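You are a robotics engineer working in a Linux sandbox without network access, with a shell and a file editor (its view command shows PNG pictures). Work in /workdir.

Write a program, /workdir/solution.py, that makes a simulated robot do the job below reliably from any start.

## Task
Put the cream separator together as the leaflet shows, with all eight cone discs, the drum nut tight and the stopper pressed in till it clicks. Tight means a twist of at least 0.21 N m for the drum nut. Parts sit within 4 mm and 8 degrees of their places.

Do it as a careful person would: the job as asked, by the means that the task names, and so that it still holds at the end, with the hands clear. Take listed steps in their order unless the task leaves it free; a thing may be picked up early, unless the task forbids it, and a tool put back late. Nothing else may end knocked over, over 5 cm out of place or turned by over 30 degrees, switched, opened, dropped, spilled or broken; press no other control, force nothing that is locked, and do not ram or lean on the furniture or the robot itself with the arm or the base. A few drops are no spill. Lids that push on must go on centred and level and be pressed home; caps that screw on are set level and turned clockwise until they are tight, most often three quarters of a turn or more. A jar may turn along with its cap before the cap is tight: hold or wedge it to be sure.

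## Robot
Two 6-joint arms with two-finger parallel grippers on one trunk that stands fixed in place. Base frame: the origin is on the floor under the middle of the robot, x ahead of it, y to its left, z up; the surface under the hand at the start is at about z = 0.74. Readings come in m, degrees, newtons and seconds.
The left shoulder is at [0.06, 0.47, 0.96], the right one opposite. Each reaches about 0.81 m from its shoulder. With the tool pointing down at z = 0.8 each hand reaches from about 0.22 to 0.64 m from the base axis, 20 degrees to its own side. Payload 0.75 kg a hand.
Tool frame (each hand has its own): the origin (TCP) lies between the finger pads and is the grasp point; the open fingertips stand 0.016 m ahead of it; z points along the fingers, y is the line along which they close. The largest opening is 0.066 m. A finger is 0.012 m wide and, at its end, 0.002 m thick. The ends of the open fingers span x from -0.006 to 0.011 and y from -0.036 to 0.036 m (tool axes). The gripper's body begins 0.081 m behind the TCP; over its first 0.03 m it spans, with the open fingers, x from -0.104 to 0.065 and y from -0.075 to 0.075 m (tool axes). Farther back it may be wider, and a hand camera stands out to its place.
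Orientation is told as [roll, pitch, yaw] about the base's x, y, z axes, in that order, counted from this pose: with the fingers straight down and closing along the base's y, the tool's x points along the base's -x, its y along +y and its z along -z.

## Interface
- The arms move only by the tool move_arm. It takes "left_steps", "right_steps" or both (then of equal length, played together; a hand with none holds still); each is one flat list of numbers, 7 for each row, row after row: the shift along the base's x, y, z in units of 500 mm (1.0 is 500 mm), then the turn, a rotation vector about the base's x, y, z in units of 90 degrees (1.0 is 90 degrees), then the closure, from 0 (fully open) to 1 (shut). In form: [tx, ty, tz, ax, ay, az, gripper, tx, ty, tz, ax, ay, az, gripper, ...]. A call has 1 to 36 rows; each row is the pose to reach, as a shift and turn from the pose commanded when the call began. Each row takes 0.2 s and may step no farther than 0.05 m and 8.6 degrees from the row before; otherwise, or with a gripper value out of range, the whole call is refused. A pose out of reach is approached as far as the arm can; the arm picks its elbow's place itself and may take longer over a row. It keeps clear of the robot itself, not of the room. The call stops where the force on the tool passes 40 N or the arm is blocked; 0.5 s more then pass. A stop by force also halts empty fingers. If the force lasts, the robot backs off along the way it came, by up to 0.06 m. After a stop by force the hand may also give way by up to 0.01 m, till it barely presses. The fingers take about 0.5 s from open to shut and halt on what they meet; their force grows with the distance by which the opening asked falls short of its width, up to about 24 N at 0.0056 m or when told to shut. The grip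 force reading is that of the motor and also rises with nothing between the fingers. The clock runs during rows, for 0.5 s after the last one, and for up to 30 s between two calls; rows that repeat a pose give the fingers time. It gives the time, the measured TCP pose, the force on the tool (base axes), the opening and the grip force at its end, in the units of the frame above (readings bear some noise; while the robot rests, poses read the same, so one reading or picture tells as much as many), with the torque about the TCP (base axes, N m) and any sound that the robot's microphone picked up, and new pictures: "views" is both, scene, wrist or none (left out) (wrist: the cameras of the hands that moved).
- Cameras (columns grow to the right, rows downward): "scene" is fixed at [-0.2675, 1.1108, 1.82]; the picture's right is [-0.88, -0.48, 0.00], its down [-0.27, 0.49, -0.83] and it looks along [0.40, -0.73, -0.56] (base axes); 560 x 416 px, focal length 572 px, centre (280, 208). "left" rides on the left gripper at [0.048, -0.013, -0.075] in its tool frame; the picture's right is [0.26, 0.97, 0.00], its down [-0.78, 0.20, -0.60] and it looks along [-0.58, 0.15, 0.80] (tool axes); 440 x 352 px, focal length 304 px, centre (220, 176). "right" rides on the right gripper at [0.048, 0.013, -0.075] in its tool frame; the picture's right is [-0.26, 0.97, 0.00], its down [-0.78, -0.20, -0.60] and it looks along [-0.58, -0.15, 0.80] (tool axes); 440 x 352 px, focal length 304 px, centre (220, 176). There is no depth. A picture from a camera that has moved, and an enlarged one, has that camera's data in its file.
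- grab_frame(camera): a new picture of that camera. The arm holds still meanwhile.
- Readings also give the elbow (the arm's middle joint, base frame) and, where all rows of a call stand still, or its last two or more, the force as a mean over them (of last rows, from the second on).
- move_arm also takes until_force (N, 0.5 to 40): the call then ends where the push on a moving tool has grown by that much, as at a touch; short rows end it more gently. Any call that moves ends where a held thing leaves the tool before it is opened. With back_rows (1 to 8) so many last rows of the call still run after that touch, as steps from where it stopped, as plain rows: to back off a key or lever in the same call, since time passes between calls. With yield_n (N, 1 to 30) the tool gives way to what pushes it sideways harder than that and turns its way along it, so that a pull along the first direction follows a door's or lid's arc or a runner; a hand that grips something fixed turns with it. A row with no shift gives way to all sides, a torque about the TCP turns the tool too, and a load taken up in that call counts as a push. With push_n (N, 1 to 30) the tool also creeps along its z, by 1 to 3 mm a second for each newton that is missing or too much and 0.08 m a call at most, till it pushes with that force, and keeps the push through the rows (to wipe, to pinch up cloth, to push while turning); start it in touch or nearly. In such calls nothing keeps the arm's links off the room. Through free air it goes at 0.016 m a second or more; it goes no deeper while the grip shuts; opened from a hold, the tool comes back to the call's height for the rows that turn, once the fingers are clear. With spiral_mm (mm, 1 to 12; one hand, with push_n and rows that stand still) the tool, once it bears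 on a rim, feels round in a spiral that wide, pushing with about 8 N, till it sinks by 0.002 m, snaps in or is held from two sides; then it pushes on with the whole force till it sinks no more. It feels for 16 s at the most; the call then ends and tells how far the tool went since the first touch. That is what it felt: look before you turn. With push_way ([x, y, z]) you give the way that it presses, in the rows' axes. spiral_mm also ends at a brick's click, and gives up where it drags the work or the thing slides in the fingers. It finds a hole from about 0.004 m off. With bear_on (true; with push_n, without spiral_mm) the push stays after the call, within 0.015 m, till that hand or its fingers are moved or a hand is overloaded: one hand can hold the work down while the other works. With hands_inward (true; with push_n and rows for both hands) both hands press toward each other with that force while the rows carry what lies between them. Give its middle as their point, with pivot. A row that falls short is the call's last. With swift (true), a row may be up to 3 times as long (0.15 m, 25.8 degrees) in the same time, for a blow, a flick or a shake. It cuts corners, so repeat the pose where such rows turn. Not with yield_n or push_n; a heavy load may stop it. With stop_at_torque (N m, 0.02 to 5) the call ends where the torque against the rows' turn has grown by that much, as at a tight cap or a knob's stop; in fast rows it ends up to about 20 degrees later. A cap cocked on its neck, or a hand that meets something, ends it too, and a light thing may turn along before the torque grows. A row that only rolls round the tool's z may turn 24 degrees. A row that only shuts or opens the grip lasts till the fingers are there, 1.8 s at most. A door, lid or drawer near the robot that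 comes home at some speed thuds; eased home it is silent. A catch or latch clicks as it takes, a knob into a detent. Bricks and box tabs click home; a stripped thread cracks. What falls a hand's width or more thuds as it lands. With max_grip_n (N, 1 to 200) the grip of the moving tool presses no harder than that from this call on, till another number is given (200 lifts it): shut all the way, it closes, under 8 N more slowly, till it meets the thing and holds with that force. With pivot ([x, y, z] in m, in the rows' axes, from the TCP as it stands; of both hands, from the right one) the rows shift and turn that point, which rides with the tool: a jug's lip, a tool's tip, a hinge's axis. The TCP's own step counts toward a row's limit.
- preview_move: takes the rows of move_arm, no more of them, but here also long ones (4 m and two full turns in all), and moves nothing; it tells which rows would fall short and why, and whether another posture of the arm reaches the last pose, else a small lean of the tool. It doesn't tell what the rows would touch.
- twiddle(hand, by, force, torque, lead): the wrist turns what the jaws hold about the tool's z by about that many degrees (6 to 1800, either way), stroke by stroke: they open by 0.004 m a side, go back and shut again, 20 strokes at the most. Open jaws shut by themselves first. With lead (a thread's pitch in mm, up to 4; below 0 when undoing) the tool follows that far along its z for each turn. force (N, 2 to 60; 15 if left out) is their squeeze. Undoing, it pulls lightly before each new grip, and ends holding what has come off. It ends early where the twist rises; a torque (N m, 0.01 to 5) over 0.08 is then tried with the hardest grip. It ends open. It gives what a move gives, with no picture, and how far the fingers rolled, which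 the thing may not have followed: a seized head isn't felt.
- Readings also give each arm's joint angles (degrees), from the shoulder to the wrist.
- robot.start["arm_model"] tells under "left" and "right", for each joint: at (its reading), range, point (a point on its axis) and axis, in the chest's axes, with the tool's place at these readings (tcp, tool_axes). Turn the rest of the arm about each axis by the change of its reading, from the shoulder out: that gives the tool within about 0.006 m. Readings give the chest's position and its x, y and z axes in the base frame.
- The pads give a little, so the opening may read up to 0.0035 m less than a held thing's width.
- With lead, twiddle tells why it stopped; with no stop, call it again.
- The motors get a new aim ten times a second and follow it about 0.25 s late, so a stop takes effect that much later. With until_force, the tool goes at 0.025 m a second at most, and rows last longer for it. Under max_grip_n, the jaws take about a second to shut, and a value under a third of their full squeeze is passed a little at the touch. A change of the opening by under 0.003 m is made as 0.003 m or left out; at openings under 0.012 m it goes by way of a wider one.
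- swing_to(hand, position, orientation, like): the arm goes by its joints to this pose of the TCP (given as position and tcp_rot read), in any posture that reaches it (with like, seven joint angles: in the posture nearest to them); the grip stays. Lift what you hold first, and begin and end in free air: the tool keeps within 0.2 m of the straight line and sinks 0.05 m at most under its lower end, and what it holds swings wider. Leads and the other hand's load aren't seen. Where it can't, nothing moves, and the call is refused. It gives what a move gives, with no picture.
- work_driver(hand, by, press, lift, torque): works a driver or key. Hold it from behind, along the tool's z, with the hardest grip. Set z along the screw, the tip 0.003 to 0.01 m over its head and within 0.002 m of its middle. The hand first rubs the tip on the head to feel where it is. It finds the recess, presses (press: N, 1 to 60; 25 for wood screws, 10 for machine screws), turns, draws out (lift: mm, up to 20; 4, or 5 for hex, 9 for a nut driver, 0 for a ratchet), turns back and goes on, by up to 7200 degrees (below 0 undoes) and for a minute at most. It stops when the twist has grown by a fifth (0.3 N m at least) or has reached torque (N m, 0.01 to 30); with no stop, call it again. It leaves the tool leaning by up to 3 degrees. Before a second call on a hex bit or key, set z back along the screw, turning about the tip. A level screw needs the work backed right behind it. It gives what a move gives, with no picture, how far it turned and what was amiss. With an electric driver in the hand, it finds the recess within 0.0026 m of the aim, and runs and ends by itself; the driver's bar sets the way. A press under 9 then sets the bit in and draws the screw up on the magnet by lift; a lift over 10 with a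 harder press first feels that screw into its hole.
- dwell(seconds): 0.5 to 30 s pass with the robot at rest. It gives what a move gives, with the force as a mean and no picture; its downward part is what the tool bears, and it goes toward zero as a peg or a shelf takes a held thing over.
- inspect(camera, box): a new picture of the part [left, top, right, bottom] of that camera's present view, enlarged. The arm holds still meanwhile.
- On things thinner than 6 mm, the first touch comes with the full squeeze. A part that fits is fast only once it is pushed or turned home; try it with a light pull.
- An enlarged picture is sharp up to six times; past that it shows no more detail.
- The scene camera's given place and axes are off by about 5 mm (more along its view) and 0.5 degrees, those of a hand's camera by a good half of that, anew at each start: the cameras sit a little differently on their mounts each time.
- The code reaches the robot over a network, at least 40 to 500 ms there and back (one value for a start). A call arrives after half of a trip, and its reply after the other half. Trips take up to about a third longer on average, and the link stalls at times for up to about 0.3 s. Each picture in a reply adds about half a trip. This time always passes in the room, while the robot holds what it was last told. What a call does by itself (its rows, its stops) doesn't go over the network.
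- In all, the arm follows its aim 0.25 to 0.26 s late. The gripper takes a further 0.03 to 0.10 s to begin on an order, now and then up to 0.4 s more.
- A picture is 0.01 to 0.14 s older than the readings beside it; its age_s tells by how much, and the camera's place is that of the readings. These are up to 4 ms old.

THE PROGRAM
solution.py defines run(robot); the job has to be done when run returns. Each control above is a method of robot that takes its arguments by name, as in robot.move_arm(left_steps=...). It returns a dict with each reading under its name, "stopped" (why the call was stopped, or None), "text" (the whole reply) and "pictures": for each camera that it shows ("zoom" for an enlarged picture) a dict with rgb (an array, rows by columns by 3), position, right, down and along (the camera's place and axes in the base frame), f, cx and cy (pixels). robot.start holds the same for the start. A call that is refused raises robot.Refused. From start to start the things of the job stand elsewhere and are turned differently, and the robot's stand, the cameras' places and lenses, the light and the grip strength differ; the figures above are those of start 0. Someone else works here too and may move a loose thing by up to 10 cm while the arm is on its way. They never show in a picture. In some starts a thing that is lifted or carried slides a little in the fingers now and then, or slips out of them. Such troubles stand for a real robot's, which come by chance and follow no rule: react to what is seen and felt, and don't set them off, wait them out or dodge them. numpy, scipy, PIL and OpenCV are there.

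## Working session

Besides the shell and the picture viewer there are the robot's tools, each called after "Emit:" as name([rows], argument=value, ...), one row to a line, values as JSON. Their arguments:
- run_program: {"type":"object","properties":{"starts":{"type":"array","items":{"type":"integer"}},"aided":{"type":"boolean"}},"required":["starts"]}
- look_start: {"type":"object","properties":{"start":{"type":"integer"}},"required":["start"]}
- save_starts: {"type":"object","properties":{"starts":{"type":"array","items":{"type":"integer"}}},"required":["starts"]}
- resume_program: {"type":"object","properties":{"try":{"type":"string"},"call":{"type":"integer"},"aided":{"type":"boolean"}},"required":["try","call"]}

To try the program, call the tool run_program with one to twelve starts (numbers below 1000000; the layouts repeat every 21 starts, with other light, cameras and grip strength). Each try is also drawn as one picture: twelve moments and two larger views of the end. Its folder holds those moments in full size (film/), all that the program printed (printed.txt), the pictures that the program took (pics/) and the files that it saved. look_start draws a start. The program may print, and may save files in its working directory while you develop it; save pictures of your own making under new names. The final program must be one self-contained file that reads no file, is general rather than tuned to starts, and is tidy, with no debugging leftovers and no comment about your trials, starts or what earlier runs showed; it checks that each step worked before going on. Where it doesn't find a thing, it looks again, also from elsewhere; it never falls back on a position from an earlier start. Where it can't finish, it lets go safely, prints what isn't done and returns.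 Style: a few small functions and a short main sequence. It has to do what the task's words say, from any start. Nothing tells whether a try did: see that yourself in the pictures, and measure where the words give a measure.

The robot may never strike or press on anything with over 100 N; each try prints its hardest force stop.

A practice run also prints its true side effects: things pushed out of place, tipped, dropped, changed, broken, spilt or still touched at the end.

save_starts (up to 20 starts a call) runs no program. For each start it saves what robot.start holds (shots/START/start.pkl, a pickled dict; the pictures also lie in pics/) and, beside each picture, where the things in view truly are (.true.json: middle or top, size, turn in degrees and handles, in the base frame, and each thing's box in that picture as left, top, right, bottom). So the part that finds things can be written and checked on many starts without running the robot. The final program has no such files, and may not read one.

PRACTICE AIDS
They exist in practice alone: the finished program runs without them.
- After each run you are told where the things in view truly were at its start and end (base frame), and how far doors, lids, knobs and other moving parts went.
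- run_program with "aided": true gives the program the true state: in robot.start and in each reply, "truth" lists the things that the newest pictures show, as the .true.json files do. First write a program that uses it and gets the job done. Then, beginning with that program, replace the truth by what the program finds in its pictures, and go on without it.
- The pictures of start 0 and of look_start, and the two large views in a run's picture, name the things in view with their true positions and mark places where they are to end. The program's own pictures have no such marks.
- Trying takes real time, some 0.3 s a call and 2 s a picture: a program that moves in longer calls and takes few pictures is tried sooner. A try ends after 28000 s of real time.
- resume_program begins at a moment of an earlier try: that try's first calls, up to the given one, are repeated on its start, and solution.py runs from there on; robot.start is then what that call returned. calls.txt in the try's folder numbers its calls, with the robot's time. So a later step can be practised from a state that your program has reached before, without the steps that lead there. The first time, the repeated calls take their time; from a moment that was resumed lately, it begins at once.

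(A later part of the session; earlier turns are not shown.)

View /workdir/dev/m.png

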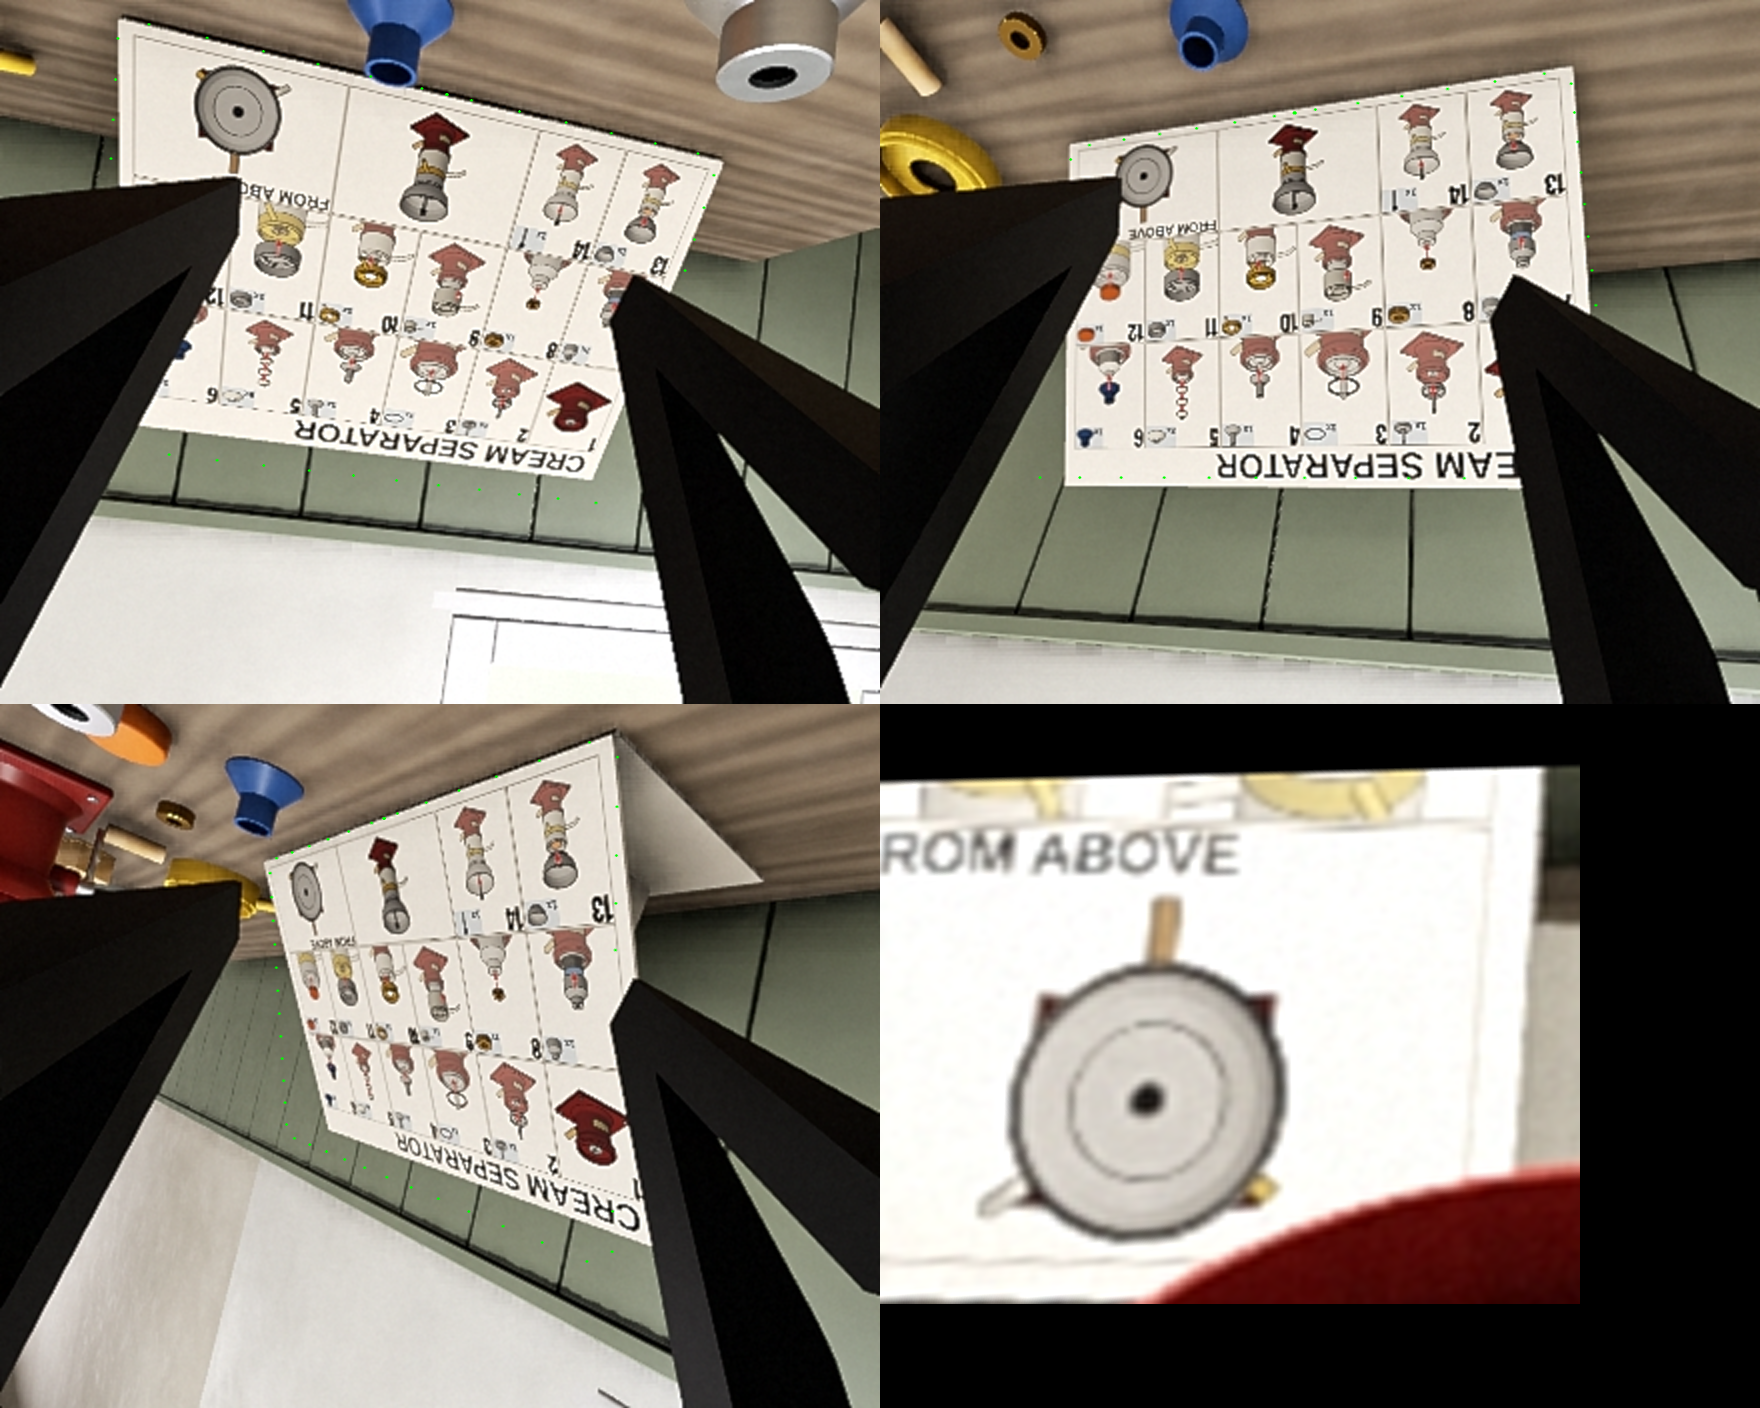

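```bash
cd /workdir; ls; ls src dev runs; wc -l src/*.py; cat src/a_head.py src/b_kin.py src/c_arm.py
```

```text
dev
pics
runs
shots
solution.py
src
start0
dev:
a1.py
a2.py
a3.py
a4.py
a5.py
a6.py
a7.py
a8.py
a9.py
b1.py
b2.py
c1.py
c2.py
c3.py
c4.py
c5.py
c6.py
cams0.pkl
e1.py
e2.py
e3.py
e4.py
e5.py
e6.py
explib.py
geo.py
m.png
m2.png
m3.png
mont.py
off.py
poses1.pkl
sf.py
shape.py
shape2.py
th1.npy

runs:
002_start1
003_start1
004_start1
005_start1
006_start1
007_start0
007_start10
007_start13
007_start2
008_start1
009_start0

src:
a_head.py
b_kin.py
c_arm.py
d_parts.py
e_vision.py
   68 src/a_head.py
   44 src/b_kin.py
  168 src/c_arm.py
  145 src/d_parts.py
  188 src/e_vision.py
  613 total
"""Puts the cream separator together.

The hand cameras find every part by fitting its outline to the pictures. The same fits calibrate the soft arms.
Each part is then picked, measured in the hand, set in its place and checked there.
"""
import itertools
from dataclasses import dataclass

import cv2
import numpy as np

MM, DEG = 1e-3, np.pi / 180
TABLE = 0.74
X, Y, Z = np.eye(3)


class Trouble(Exception):
    """A step did not work."""


# ---------------------------------------------------------------- geometry

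def turn(vector):
    return cv2.Rodrigues(np.asarray(vector, float))[0]


def turn_between(start, end):
    return cv2.Rodrigues(end[:3, :3] @ start[:3, :3].T)[0].ravel()


def frame(position=(0, 0, 0), rotation=np.eye(3)):
    pose = np.eye(4)
    pose[:3, :3], pose[:3, 3] = rotation, position
    return pose


def nudged(pose, shift, spin=(0, 0, 0)):
    return frame(pose[:3, 3] + shift, turn(spin) @ pose[:3, :3])


def apply(pose, points):
    return points @ pose[:3, :3].T + pose[:3, 3]


def inverse(pose):
    return frame(-pose[:3, :3].T @ pose[:3, 3], pose[:3, :3].T)


def unit(vectors):
    return vectors / (np.linalg.norm(vectors, axis=-1, keepdims=True) + 1e-12)


def wrap(angle, period=2 * np.pi):
    return (angle + period / 2) % period - period / 2


def heading(angle):
    return np.array([np.cos(angle), np.sin(angle), 0.0])


def bearing(vector):
    return np.arctan2(vector[1], vector[0])


def pointing(yaw, tilt=0.0, roll=0.0):
    """Tool axes with the fingers down, leant by tilt towards the direction yaw and by roll to its left."""
    return turn(yaw * Z) @ turn(-tilt * Y) @ turn(roll * X) @ np.diag([-1.0, 1, -1])


# ---------------------------------------------------------------- kinematics

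LINKS = np.array([[0, 0, 0], [0.06, 0, 0.3], [0, 0, 0.3], [0, 0, 0], [0, 0, 0], [0, 0, 0.1997]])
AXES = np.array([Z, Y, Y, Z, Y, Z])
LOWEST = np.array([-120, -95, 33, -85, 20, -168]) * DEG
HIGHEST = np.array([120, 63, 170, 85, 119, 168]) * DEG


def chain(joints, shoulder):
    """Each joint's axis and place, and the tool's pose."""
    place, rotation, axes, places = shoulder, np.eye(3), [], []
    for angle, axis, link in zip(joints, AXES, LINKS):
        axes.append(rotation @ axis)
        places.append(place)
        rotation = rotation @ turn(angle * axis)
        place = place + rotation @ link
    return np.array(axes), np.array(places), frame(place, rotation)


def solve(pose, shoulder):
    """Joint angles for a tool pose, elbow up. Beyond the reach the elbow comes out straight."""
    upper, fore, crook = np.linalg.norm(LINKS[1]), LINKS[2, 2], np.arctan2(LINKS[1, 0], LINKS[1, 2])
    wrist = pose[:3, 3] - pose[:3, 2] * LINKS[5, 2] - shoulder
    elbow = np.arccos(np.clip((wrist @ wrist - upper ** 2 - fore ** 2) / (2 * upper * fore), -1, 1))
    lean = np.arctan2(np.hypot(*wrist[:2]), wrist[2]) - np.arctan2(fore * np.sin(elbow), upper + fore * np.cos(elbow))
    hand = (turn(bearing(wrist) * Z) @ turn((lean + elbow) * Y)).T @ pose[:3, :3]
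    return np.array([bearing(wrist), lean - crook, elbow + crook, np.arctan2(hand[1, 2], hand[0, 2]),
                     np.arccos(np.clip(hand[2, 2], -1, 1)), np.arctan2(hand[2, 1], -hand[2, 0])])


def within_limits(joints):
    return bool(np.all((joints > LOWEST) & (joints < HIGHEST)))


def gravity_torques(axes, places, tool):
    masses = ((0.8, places[1] + 0.7 * (places[2] - places[1]), 2), (0.7, places[2] + 0.6 * (places[3] - places[2]), 3),
              (0.9, places[3] + 0.08 * tool[:3, 2], 6))
    torques = np.zeros(6)
    for mass, centre, borne_by in masses:
        lever = centre - places
        torques[:borne_by] += (9.81 * mass * (axes[:, 1] * lever[:, 0] - axes[:, 0] * lever[:, 1]))[:borne_by]
    return torques


# ---------------------------------------------------------------- estimation

class Filter:
    """One Gaussian over the errors of both arms and the poses of all things."""

    def __init__(self):
        self.mean, self.cov = np.zeros(0), np.zeros((0, 0))

    def add(self, spread):
        slots = np.arange(len(self.mean), len(self.mean) + len(spread))
        self.mean, self.cov = np.pad(self.mean, (0, len(spread))), np.pad(self.cov, (0, len(spread)))
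        self.forget(slots, spread)
        return slots

    def forget(self, slots, spread, keep=0.0):
        self.mean[slots] *= keep
        self.cov[slots] *= keep
        self.cov[:, slots] *= keep
        self.cov[slots, slots] += (1 - keep ** 2) * np.square(spread)

    def update(self, jacobian, prior, change, posterior):
        gain = np.linalg.solve(prior, jacobian @ self.cov).T
        self.mean += gain @ change
        self.cov -= gain @ (prior - posterior) @ gain.T
        self.cov = (self.cov + self.cov.T) / 2


# ---------------------------------------------------------------- arms

FULL_GAP = 0.066
FRICTION = np.array([0.17, 0.2, 0.5, 0.17, 0.1, 0.37]) * DEG
DRIFT = np.array([0.06, 0.06, 0.08, 0.15, 0.15, 0.15]) * DEG


class Arm:
    """One arm: its calibration, and moves that allow for the friction in its joints."""

    def __init__(self, robot, name, belief):
        self.robot, self.name, self.belief = robot, name, belief
        self.side = 1 if name == "right" else -1
        self.shoulder = np.array([0.06, -0.47 * self.side, 0.96])
        self.zero = belief.add(np.array([1, 1, 1, 2, 2, 4]) * DEG)
        self.sag = belief.add(np.array([0, 0.05, 0.1, 0.3, 0.3, 0]) * DEG)
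        self.drift = belief.add(DRIFT)
        self.foot = belief.add(np.full(3, 1.5 * MM))
        self.mount = belief.add([3 * MM] * 3 + [0.3 * DEG] * 3)
        self.visited = np.zeros(6)
        self.read(robot.start)
        self.lens = inverse(chain(self.joints, self.shoulder)[2]) @ camera_pose(robot.start["pictures"][name])
        self.lead, self.closure, self.load = np.zeros(6), 0.0, None

    def read(self, reply):
        roll, pitch, yaw = np.radians(reply[self.name + "_tcp_rot"])
        self.joints = solve(frame(reply[self.name + "_position"], pointing(yaw, -pitch, roll)), self.shoulder)
        self.gap, self.reply = reply[self.name + "_finger_gap"], reply
        self.visit(self.joints)

    def visit(self, joints):
        """The part of the joints' error that depends on posture fades with the way from where it was seen."""
        self.belief.forget(self.drift, DRIFT, keep=np.exp(-np.abs(joints - self.visited).sum() / 1.5))
        self.visited = joints

    def error(self, joints):
        mean = self.belief.mean
        return mean[self.zero] + mean[self.drift] + mean[self.sag] * gravity_torques(*chain(joints, self.shoulder))

    def tool(self, joints=None):
        """The tool's true pose at these joint readings."""
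        joints = self.joints if joints is None else joints
        return chain(joints + self.error(joints), self.shoulder + self.belief.mean[self.foot])[2]

    def camera_in_tool(self):
        mount = self.belief.mean[self.mount]
        return nudged(self.lens, mount[:3], mount[3:])

    def joints_for(self, pose):
        joints = solve(pose, self.shoulder + self.belief.mean[self.foot])
        return joints - self.error(joints - self.belief.mean[self.zero])

    def jacobian(self, point, slots, joints=None):
        """How a frame that rides with the tool at this point moves with the state; slots hold its own error."""
        joints = self.joints if joints is None else joints
        axes, places, tool = chain(joints + self.error(joints), self.shoulder + self.belief.mean[self.foot])
        by_joint = np.hstack([np.cross(axes, point - places), axes]).T
        result = np.zeros((6, len(self.belief.mean)))
        result[:, self.zero] = result[:, self.drift] = by_joint
        result[:, self.sag] = by_joint * gravity_torques(*chain(joints, self.shoulder))
        result[:3, self.foot] = np.eye(3)
        result[:, slots] = np.kron(np.eye(2), tool[:3, :3])
        return result

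    def friction(self, joints):
        band = FRICTION.copy()
        band[1] += 0.07 * DEG * abs(gravity_torques(*chain(joints, self.shoulder))[1])
        return band

    def play(self, path, **options):
        """Runs through joint readings, aiming ahead of each by the friction. Returns why it stopped, or None."""
        for first in range(0, len(path), 36):
            start, lead, rows = self.joints, self.lead, []
            origin, furthest, band = chain(start + lead, self.shoulder)[2], start, self.friction(path[-1])
            travel = np.zeros(6)
            for goal in path[first:first + 36]:
                step = goal - furthest
                moving = (step * lead > 0) | (np.abs(step) > 0.3 * band)
                lead = np.where(moving, np.sign(step) * np.maximum(np.sign(step) * lead, 0.8 * band), lead)
                travel = np.where(moving, np.where(step * travel > 0, travel, 0) + step, travel)
                furthest = np.where(moving, goal, furthest)
                aim = chain(goal + lead, self.shoulder)[2]
                rows += [*(aim[:3, 3] - origin[:3, 3]) / 0.5, *turn_between(origin, aim) / (90 * DEG), self.closure]
            self.read(self.robot.move_arm(**{self.name + "_steps": [float(value) for value in rows]}, **options))
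            self.lead = np.where(np.abs(travel) > 3 * band, np.sign(travel) * band,
                                 np.clip(goal + lead - self.joints, -1.5 * band, 1.5 * band))
            if self.reply["stopped"]:
                self.lead = np.zeros(6)
                return self.reply["stopped"]
        return None

    def straight(self, pose, step=15 * MM, **options):
        """Moves the tool along a straight line."""
        start = self.tool()
        shift, spin = pose[:3, 3] - start[:3, 3], turn_between(start, pose)
        parts = easing(max(np.linalg.norm(shift) / step, np.linalg.norm(spin) / (5 * DEG)))
        return self.play([self.joints_for(nudged(start, part * shift, part * spin)) for part in parts], **options)

    def settle(self, pose, point=(0, 0, 0), across=0.4 * MM, upward=1.0 * MM, tries=6):
        """Brings a point of the tool's frame to where the pose has it, moving only the joints that pay."""
        scale = 1 / np.array([across, across, upward, 0.7 * DEG, 0.7 * DEG, 1.5 * DEG])
        for _ in range(tries):
            tool, band = self.tool(), self.friction(self.joints)
            here = apply(tool, np.array(point))
            error = scale * np.concatenate([apply(pose, np.array(point)) - here, turn_between(tool, pose)])
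            slopes = scale[:, None] * self.jacobian(here, self.mount)[:, self.zero]
            best, least = None, max(error @ error, 1.0)
            for chosen in itertools.product((0, 1), repeat=6):
                step = np.linalg.lstsq(slopes * chosen, error, rcond=None)[0] * chosen
                slack = np.clip(band - np.sign(step) * self.lead, 0, None)
                scatter = np.linalg.norm(slopes, axis=0) * (0.04 * DEG + 0.15 * slack) * chosen
                cost = np.sum((error - slopes @ step) ** 2) + scatter @ scatter
                if cost < least:
                    best, least = step, cost
            if best is None:
                return
            self.play([self.joints + best])

    def grip(self, gap, **options):
        self.closure = float(np.clip(1 - gap / FULL_GAP, 0, 1))
        self.play([self.joints] * 2, **options)

    def sweep(self, start, goal, step=28 * MM):
        """Rows that ease from one set of joint readings to another."""
        probes = [chain(start + (goal - start) * part, self.shoulder)[2] for part in np.linspace(0, 1, 7)]
        rows = max(max(np.linalg.norm(a[:3, 3] - b[:3, 3]) / step, np.linalg.norm(turn_between(a, b)) / (6 * DEG))
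                   for a, b in zip(probes, probes[1:]))
        return [start + (goal - start) * part for part in easing(6 * rows)]


def easing(rows):
    """Parts of a way, no longer than one in so many, with a gentle start and end."""
    speeds = np.concatenate([[0.5], np.ones(int(rows)), [0.5, 0.15]])
    return np.cumsum(speeds) / speeds.sum()


def camera_pose(picture):
    left, _, right = np.linalg.svd(np.column_stack([picture["right"], picture["down"], picture["along"]]))
    return frame(picture["position"], left @ right)
```

```bash
cd /workdir; cat src/d_parts.py src/e_vision.py
```

```text
# ---------------------------------------------------------------- the parts

@dataclass
class Kind:
    """A turned part. Lengths are in mm from the middle of its foot."""
    profile: list       # (radius, height) from the foot over the top inwards
    rims: list          # the corners of the profile that show best from above
    paint: tuple        # a place (radius, height) and the range of hue, saturation and brightness there
    rest: float = 0     # height of the foot over the table where it is kept
    rods: tuple = ()    # straight edges and pipes: (start, end, radius)
    period: float = 360

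    def __post_init__(self):
        self.profile, self.rest = np.array(self.profile) * MM, self.rest * MM
        self.rods = [(np.array(a) * MM, np.array(b) * MM, radius * MM) for a, b, radius in self.rods]
        self.radius, self.height = self.profile.max(axis=0)


def oblong(length, width, height):
    corners = [(x * length / 2, y * width / 2, height) for x, y in ((1, 1), (-1, 1), (-1, -1), (1, -1))]
    return [(a, b, 0) for a, b in zip(corners, corners[1:] + corners[:1])]


RED, ORANGE = ((-20, 18), (0.5, 1), (0.1, 1)), ((15, 42), (0.5, 1), (0.4, 1))
YELLOW, BLUE = ((36, 64), (0.45, 1), (0.2, 1)), ((-160, -115), (0.35, 1), (0.1, 1))
PALE, BLACK = ((-180, 180), (0, 0.3), (0.3, 1)), ((-180, 180), (0, 1), (0, 0.35))

KINDS = {
    "housing": Kind([(58, 10), (46.4, 20), (46.4, 92), (57, 100), (57, 112), (48, 112), (48, 122.2), (45.7, 122.2),
                     (45.7, 106.4), (18.3, 106.4), (18.3, 108.4), (0, 108.4)], [4, 6, 7], (52, 112, RED),
                    rods=oblong(140, 140, 10), period=90),
    "bowl": Kind([(54, 0), (54, 10), (72, 24.5), (83.7, 39.5), (86.5, 54.5), (88.7, 69.5), (91.8, 84.5), (87.5, 84.5),
                  (70, 30), (9, 10), (9, 24), (6.5, 24)], [6, 7], (89.5, 84.5, PALE)),
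    "skim milk spout": Kind([(54, 0), (54, 72), (49, 72), (49, 79), (46.5, 79), (46.5, 62), (24.6, 62), (24.6, 60)],
                            [1, 4, 6], (51, 72, PALE), rods=[((60, 0, 30), (100, 0, 25), 7)]),
    "cream spout": Kind([(54, 0), (54, 25.5), (49, 25.5), (49, 32.7), (46.6, 32.7), (46.6, 16.5), (20.4, 16.5),
                         (20.4, 14.5)], [1, 4, 6], (51, 25.5, YELLOW), rods=[((60, 0, 16), (100, 0, 12), 7)]),
    "float chamber": Kind([(54, 0), (54, 33.8), (49.3, 33.8), (49.3, 41.1), (46.5, 41.1), (46.5, 12.6), (33.6, 12.6),
                           (33.6, 14.3), (31.3, 14.3), (31.3, 12.6), (2.7, 12.6)], [1, 4, 8], (20, 12.6, PALE)),
    "drum base": Kind([(39, 0), (39, 19), (36.6, 19), (36.6, 8), (17.7, 8), (10.1, 21), (6.9, 21), (6.9, 94), (5.9, 95),
                       (4.7, 95), (4.7, 60)], [1, 2, 4, 9], (26, 8, PALE)),
    "drum hood": Kind([(34.5, 0), (34.5, 37.1), (18.8, 56), (18.8, 75), (7.7, 75), (7.7, 72)], [1, 3, 4],
                      (13, 75, PALE)),
    "cone disc": Kind([(29, 0), (29, 1.6), (15, 17.5), (11.5, 17.5), (11.5, 16)], [1, 3], (22, 9.6, PALE), rest=22),
    "disc carrier": Kind([(29, 0), (29, 1.6), (15, 17.5), (9.9, 17.5), (9.9, 57), (8.9, 58), (7.4, 58), (7.4, 30)],
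                         [1, 4, 6], (22, 9.6, PALE)),
    "necked disc": Kind([(29, 0), (29, 1.6), (14, 17.4), (14, 37.8), (11.5, 37.8), (11.5, 17)], [1, 3, 4],
                        (22, 9, BLUE)),
    "sealing ring": Kind([(35, 0), (35, 4), (31, 4), (31, 0)], [1, 2], (33, 4, RED), rest=12),
    "float": Kind([(27, 0), (27, 16.6), (0, 17.5)], [1], (15, 17.5, ORANGE)),
    "stopper": Kind([(5.8, 24), (5.8, 79.4), (11.7, 79.4), (11.7, 97.4), (0, 97.4)], [3], (5, 97.5, BLACK), rest=6),
    "drum nut": Kind([(15.6, 0), (15.6, 11.4), (7, 11.4), (7, 0)], [1, 2], (11, 11.4, YELLOW)),
}


def circle(radius, height, count):
    angles = np.arange(count) * 2 * np.pi / count
    return np.column_stack([radius * np.cos(angles), radius * np.sin(angles), np.full(count, height)])


def hidden(points, eye, profile):
    """Which points a turned surface hides from the eye."""
    ray, length = unit(eye - points), np.linalg.norm(eye - points, axis=1, keepdims=True)
    (radius, height), (widening, rise) = profile[:-1].T, np.diff(profile, axis=0).T
    rise = np.where(np.abs(rise) < 1e-6, 1e-6, rise)
    wall, slope = radius + widening / rise * (points[:, 2:] - height), widening / rise * ray[:, 2:]
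    a = (ray[:, :2] ** 2).sum(axis=1, keepdims=True) - slope ** 2 + 1e-12
    b = (points[:, :2] * ray[:, :2]).sum(axis=1, keepdims=True) - wall * slope
    root = b * b - a * ((points[:, :2] ** 2).sum(axis=1, keepdims=True) - wall ** 2)
    hit = np.zeros(len(points), bool)
    for sign in (1, -1):
        way = (sign * np.sqrt(np.abs(root)) - b) / a
        part = (points[:, 2:] + way * ray[:, 2:] - height) / rise
        hit |= ((root > 0) & (way > 0.6 * MM) & (way < length) & (part >= 0) & (part <= 1)).any(axis=1)
    return hit


def dotted(start, end):
    count = int(np.clip(np.linalg.norm(end - start) / (3 * MM), 1, 12))
    return start + np.outer((np.arange(count) + 0.5) / count, end - start), np.tile((end - start) / count, (count, 1))


def turned_edges(kind, eye):
    """Points on the rims and the silhouette, each with the step along its edge."""
    edges = []
    for radius, height in kind.profile[kind.profile[:, 0] > 0]:
        points = circle(radius, height, int(250 * np.sqrt(radius)))
        edges.append((points, np.cross(Z, points) * 2 * np.pi / len(points)))
    for (r0, z0), (r1, z1) in zip(kind.profile, kind.profile[1:]):
        cosine = (r0 + (r1 - r0) * (eye[2] - z0) / (z1 - z0)) / np.hypot(*eye[:2]) if abs(z1 - z0) > 3 * MM else 1
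        for sign in (1, -1) if abs(cosine) < 0.95 else ():
            side = heading(bearing(eye) + sign * np.arccos(cosine))
            edges.append(dotted(r0 * side + z0 * Z, r1 * side + z1 * Z))
    return edges


def rod_edges(rods, eye):
    edges = []
    for start, end, radius in rods:
        side = radius * unit(np.cross(end - start, eye - start))
        edges += [dotted(start + sign * side, end + sign * side) for sign in ((1, -1) if radius else (1,))]
    return edges


class Thing:
    """A part and what is known of its pose, which is told in the tool's frame while an arm holds it."""

    def __init__(self, name, pose, belief):
        self.name, self.kind, self.belief = name, KINDS.get(name), belief
        self.slots, self.base, self.holder, self.placed = belief.add(np.zeros(6)), pose, None, False
        self.rods = []

    def suppose(self, pose, shift, spin=(0.2, 0.2, 5), holder=None):
        """Starts afresh from a guess that may be off by shift (mm) and spin (degrees)."""
        self.base, self.holder = pose, holder
        self.belief.forget(self.slots, np.concatenate([np.multiply(shift, MM), np.multiply(spin, DEG)]))

    def local(self):
        change = self.belief.mean[self.slots]
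        return nudged(self.base, change[:3], change[3:])

    def pose(self):
        return self.holder.tool() @ self.local() if self.holder else self.local()

    def place(self):
        return self.pose()[:3, 3]

    def jacobian(self):
        if self.holder:
            return self.holder.jacobian(self.place(), self.slots)
        return np.eye(len(self.belief.mean))[self.slots]

    def edges(self, eye):
        return (turned_edges(self.kind, eye) if self.kind else []) + rod_edges(self.rods, eye)

    def hides(self, points, eye):
        back = inverse(self.pose())
        points, eye = apply(back, points), apply(back, eye)
        ray, middle = unit(eye - points), self.kind.height / 2 * Z
        near = np.linalg.norm(np.cross(middle - points, ray), axis=1) < np.hypot(self.kind.radius, middle[2])
        if near.any():
            near[near] = hidden(points[near], eye, self.kind.profile)
        return near


# ---------------------------------------------------------------- seeing

def finger_section(gap, side, height):
    """The corners of a finger's cross-section at this height over its tip, in the tool's frame."""
    inner, outer = gap / 2, gap / 2 + min(2.5 * MM + 0.425 * height, 24 * MM)
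    return np.array([[x, side * y, 15.5 * MM - height] for y in (inner, outer)
                     for x in (8.4 * MM + 0.205 * height, -1.3 * MM - 0.356 * height)])


def finger_rods(gap, side):
    near, far = np.array([8.43, side * 2.49, 15.5]), np.array([-1.26, side * 0.13, 15.5])
    up_near, up_far, across = np.array([0.205, side * 0.425, -1]), np.array([-0.356, side * 0.097, -1]), 9.69 * X
    lines = ((near + 1.5 * up_near, near + 22 * up_near), (far + 0.15 * across, far + 0.85 * across),
             (far + 2 * up_far, far + 30 * up_far))
    return [(a * MM + side * gap / 2 * Y, b * MM + side * gap / 2 * Y, 0) for a, b in lines]


def sample(image, pixels):
    pixels = pixels.astype(np.float32).reshape(len(pixels), -1, 2)
    return cv2.remap(image, pixels[..., 0], pixels[..., 1], cv2.INTER_LINEAR, borderMode=cv2.BORDER_REPLICATE)


def edge_field(image):
    """Edge direction as the doubled angle, of a length that nears 1 on clear edges."""
    dx, dy = cv2.Sobel(image, -1, 1, 0, scale=1 / 8), cv2.Sobel(image, -1, 0, 1, scale=1 / 8)
    field = np.dstack([(dx * dx - dy * dy).sum(axis=2), 2 * (dx * dy).sum(axis=2)])
    return field / (np.linalg.norm(field, axis=2, keepdims=True) + 40)


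class View:
    """A hand camera's picture, with the arm's readings."""

    def __init__(self, arm, picture):
        self.arm, self.joints, self.rgb = arm, arm.joints, picture["rgb"]
        self.focal, self.centre = picture["f"], np.array([picture["cx"], picture["cy"]]) - 0.5
        self.image = cv2.GaussianBlur(16 * np.sqrt(self.rgb.astype(np.float32)), (0, 0), 0.7)
        self.field = edge_field(self.image)
        self.free = np.zeros(self.rgb.shape[:2], np.uint8)
        self.free[3:-3, 3:-3] = 1
        for side in (1, -1):
            corners = np.vstack([finger_section(arm.gap, side, height * MM) for height in (0, 50, 72)])
            hull = cv2.convexHull(self.project(corners, arm.camera_in_tool()).astype(np.int32))
            cv2.fillConvexPoly(self.free, hull, 0)
            cv2.polylines(self.free, [hull], True, 0, int(self.focal / 30))

    def camera(self):
        return self.arm.tool(self.joints) @ self.arm.camera_in_tool()

    def project(self, points, camera):
        seen = apply(inverse(camera), points)
        return self.centre + self.focal * seen[:, :2] / np.maximum(seen[:, 2:], 1e-3)

    def jacobian(self, point):
        """How a frame that rides with the camera at this point moves with the state."""
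        result = self.arm.jacobian(point, self.arm.mount, self.joints)
        lever = point - self.camera()[:3, 3]
        result[:3, self.arm.mount] += np.cross(result[3:, self.arm.mount].T, lever).T
        return result

    def shows(self, points, others):
        camera = self.camera()
        shown = sample(self.free, self.project(points, camera).clip(-1, 1000))[:, 0] > 0
        for other in others:
            if other.kind and shown.any():
                shown[shown] = ~other.hides(points[shown], camera[:3, 3])
        return shown

    def outline(self, thing, others, edges=None):
        """The visible points of a thing's edges and their steps, in the room's frame."""
        pose = thing.pose()
        edges = (edges or thing.edges)(apply(inverse(pose), self.camera()[:3, 3]))
        points, steps = (np.vstack(column) for column in zip(*edges))
        points, steps = apply(pose, points), steps @ pose[:3, :3].T
        shown = self.shows(points, {thing, *others})
        return points[shown], steps[shown]

    def normals(self, points, steps, camera):
        """Pixels, the edges' normals there, and the length in pixels that each point stands for."""
        pixels = self.project(points, camera)
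        along = (self.project(points + 0.01 * steps, camera) - pixels) * 100
        return pixels, unit(along)[:, ::-1] * [1, -1], np.linalg.norm(along, axis=1)

    def agreement(self, pixels, normals, shifts=np.zeros((1, 2))):
        """How well the picture's edges run along these, for each point and each shift."""
        field = sample(self.field, pixels[:, None] + shifts)
        return field[..., 0] * (normals[:, :1] ** 2 - normals[:, 1:] ** 2) + field[..., 1] * 2 * normals.prod(1)[:, None]

    def nearest_edges(self, pixels, normals, reach):
        """Signed distance along each normal to the likeliest edge, and whether there is one."""
        offsets = np.arange(-reach - 1, reach + 1.01, 0.5)
        line = pixels[:, None] + offsets[:, None] * normals[:, None]
        aside = 1.2 * normals[:, None, ::-1] * [1, -1]
        colours = sum(sample(self.image, line + sign * aside) for sign in (-1, 0, 1)) / 3
        slope, offsets = np.linalg.norm(colours[:, 2:] - colours[:, :-2], axis=2), offsets[2:-2]
        before, here, after = slope[:, :-2], slope[:, 1:-1], slope[:, 2:]
        merit = ((here >= after) & (here > before)) * np.minimum(here, 25) * np.exp(-1.4 * (offsets / reach) ** 2)
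        best = np.arange(len(pixels)), merit.argmax(axis=1)
        between = 0.25 * (before - after)[best] / np.minimum((before - 2 * here + after)[best], -1e-6)
        return offsets[best[1]] + between.clip(-0.5, 0.5), (here[best] > 5) & (merit[best] > 0)

    def painted(self, thing, others):
        """The share of a thing's sample places that have its colour."""
        radius, height, ranges = thing.kind.paint
        points = apply(thing.pose(), circle(radius * MM, (height + 0.2) * MM, 24))
        points = points[self.shows(points, {thing, *others})]
        if not len(points):
            return 0.5
        colours = sample(self.rgb, self.project(points, self.camera())).astype(np.float32) / 255
        colours = cv2.cvtColor(colours, cv2.COLOR_RGB2HSV)[:, 0]
        colours[:, 0] = wrap(colours[:, 0], 360)
        low, high = np.transpose(ranges)
        return np.all((colours >= low) & (colours <= high), axis=1).mean()


class Fit:
    """A thing's outline drawn onto the edges of a view. Its support tells how much of the outline found an edge."""

    def __init__(self, view, thing, others):
        view.arm.visit(view.joints)
        self.view, self.thing, self.camera, self.origin = view, thing, view.camera(), thing.place()
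        self.points, self.steps = view.outline(thing, others)
        self.support, self.size, self.change = 0.0, 0.0, np.zeros(6)
        if len(self.points) < 16:
            return
        self.jacobian = thing.jacobian() - view.jacobian(self.origin)
        sight = self.points.mean(axis=0) - self.camera[:3, 3]
        noise = np.diag([(0.1 * MM) ** 2 + 0.0006 ** 2 * (sight @ sight)] * 3 + [(0.3 * DEG) ** 2] * 3)
        noise[:3, :3] += np.outer(sight, sight) * 0.003 ** 2
        self.prior = self.jacobian @ thing.belief.cov @ self.jacobian.T + noise
        self.size = np.minimum(view.normals(self.points, self.steps, self.camera)[2], 4).sum()
        self.slide()
        for reach in (5, 3, 3, 2, 2):
            pixels, normals, weights, slopes = self.linearised()
            gaps, found = view.nearest_edges(pixels, normals, reach)
            self.improve(slopes, gaps, weights * found / (1 + (gaps / (0.3 * reach)) ** 2) ** 2, 0.3 * reach)
        self.support = np.average(view.agreement(pixels, normals)[:, 0] * found / (1 + gaps ** 4), weights=weights)
        self.surprise = self.change @ np.linalg.solve(self.prior, self.change)

    def linearised(self):
        spin = turn(self.change[3:])
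        levers = (self.points - self.origin) @ spin.T
        points = self.origin + self.change[:3] + levers
        pixels, normals, lengths = self.view.normals(points, self.steps @ spin.T, self.camera)
        seen = apply(inverse(self.camera), points)
        slopes = np.column_stack([normals, -(normals * seen[:, :2]).sum(axis=1) / seen[:, 2]])
        slopes = self.view.focal / seen[:, 2:] * slopes @ self.camera[:3, :3].T
        return pixels, normals, np.minimum(lengths / 4, 1), np.hstack([slopes, np.cross(levers, slopes)])

    def slide(self):
        """Shifts the outline as a whole to where it agrees best with the picture."""
        pixels, normals, weights, slopes = self.linearised()
        doubt = np.sqrt(np.einsum("ij,jk,ik->i", slopes, self.prior, slopes).max())
        reach = np.clip(3 * doubt, 3, 45)
        shifts = np.array(list(itertools.product(np.linspace(-reach, reach, 2 * int(reach / 1.3) + 1), repeat=2)))
        merit = weights @ self.view.agreement(pixels, normals, shifts) * (1 - 0.15 * (shifts ** 2).sum(1) / reach ** 2)
        self.improve(slopes, normals @ shifts[merit.argmax()], weights, 1.5)

    def improve(self, slopes, gaps, weights, scatter):
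        weighted, firmness = slopes.T * weights / scatter ** 2, np.linalg.inv(self.prior)
        self.posterior = np.linalg.inv(weighted @ slopes + firmness)
        self.change = self.change + self.posterior @ (weighted @ gaps - firmness @ self.change)

    def accept(self):
        self.thing.belief.update(self.jacobian, self.prior, self.change, self.posterior)


def peaks(view, kind, count, cell=2 * MM):
    """Places on the table where the picture shows this kind's rims, each with its score."""
    camera = view.camera()
    size, foot = 400, TABLE + kind.rest
    corner = camera[:2, 3] + 0.25 * camera[:2, 2] - size * cell / 2
    score = np.zeros((size, size), np.float32)
    for radius, height in kind.profile[kind.rims]:
        plane = camera[:3, :3].T @ np.column_stack([cell * X, cell * Y, [*corner, foot + height] - camera[:3, 3]])
        lens = np.array([[view.focal, 0, view.centre[0]], [0, view.focal, view.centre[1]], Z]) @ plane
        image, free = (cv2.warpPerspective(layer, lens, (size, size), flags=cv2.INTER_LINEAR | cv2.WARP_INVERSE_MAP)
                       for layer in (view.image, view.free))
        field = edge_field(image) * free[..., None]
        span = int(radius / cell) + 2
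        dy, dx = np.mgrid[-span:span + 1, -span:span + 1]
        ring, angle = np.clip(1.2 - np.abs(np.hypot(dx, dy) - radius / cell), 0, 1), 2 * np.arctan2(dy, dx)
        for layer, wave in ((field[..., 0], np.cos(angle)), (field[..., 1], np.sin(angle))):
            score += cv2.filter2D(layer, -1, ring * wave / ring.sum() / len(kind.rims))
    rows, columns = np.nonzero((score == cv2.dilate(score, np.ones((9, 9)))) & (score > 0.15))
    best = np.argsort(-score[rows, columns])[:count]
    return [(score[rows[i], columns[i]], np.array([*corner + cell * np.array([columns[i], rows[i]]), foot])) for i in best]
```

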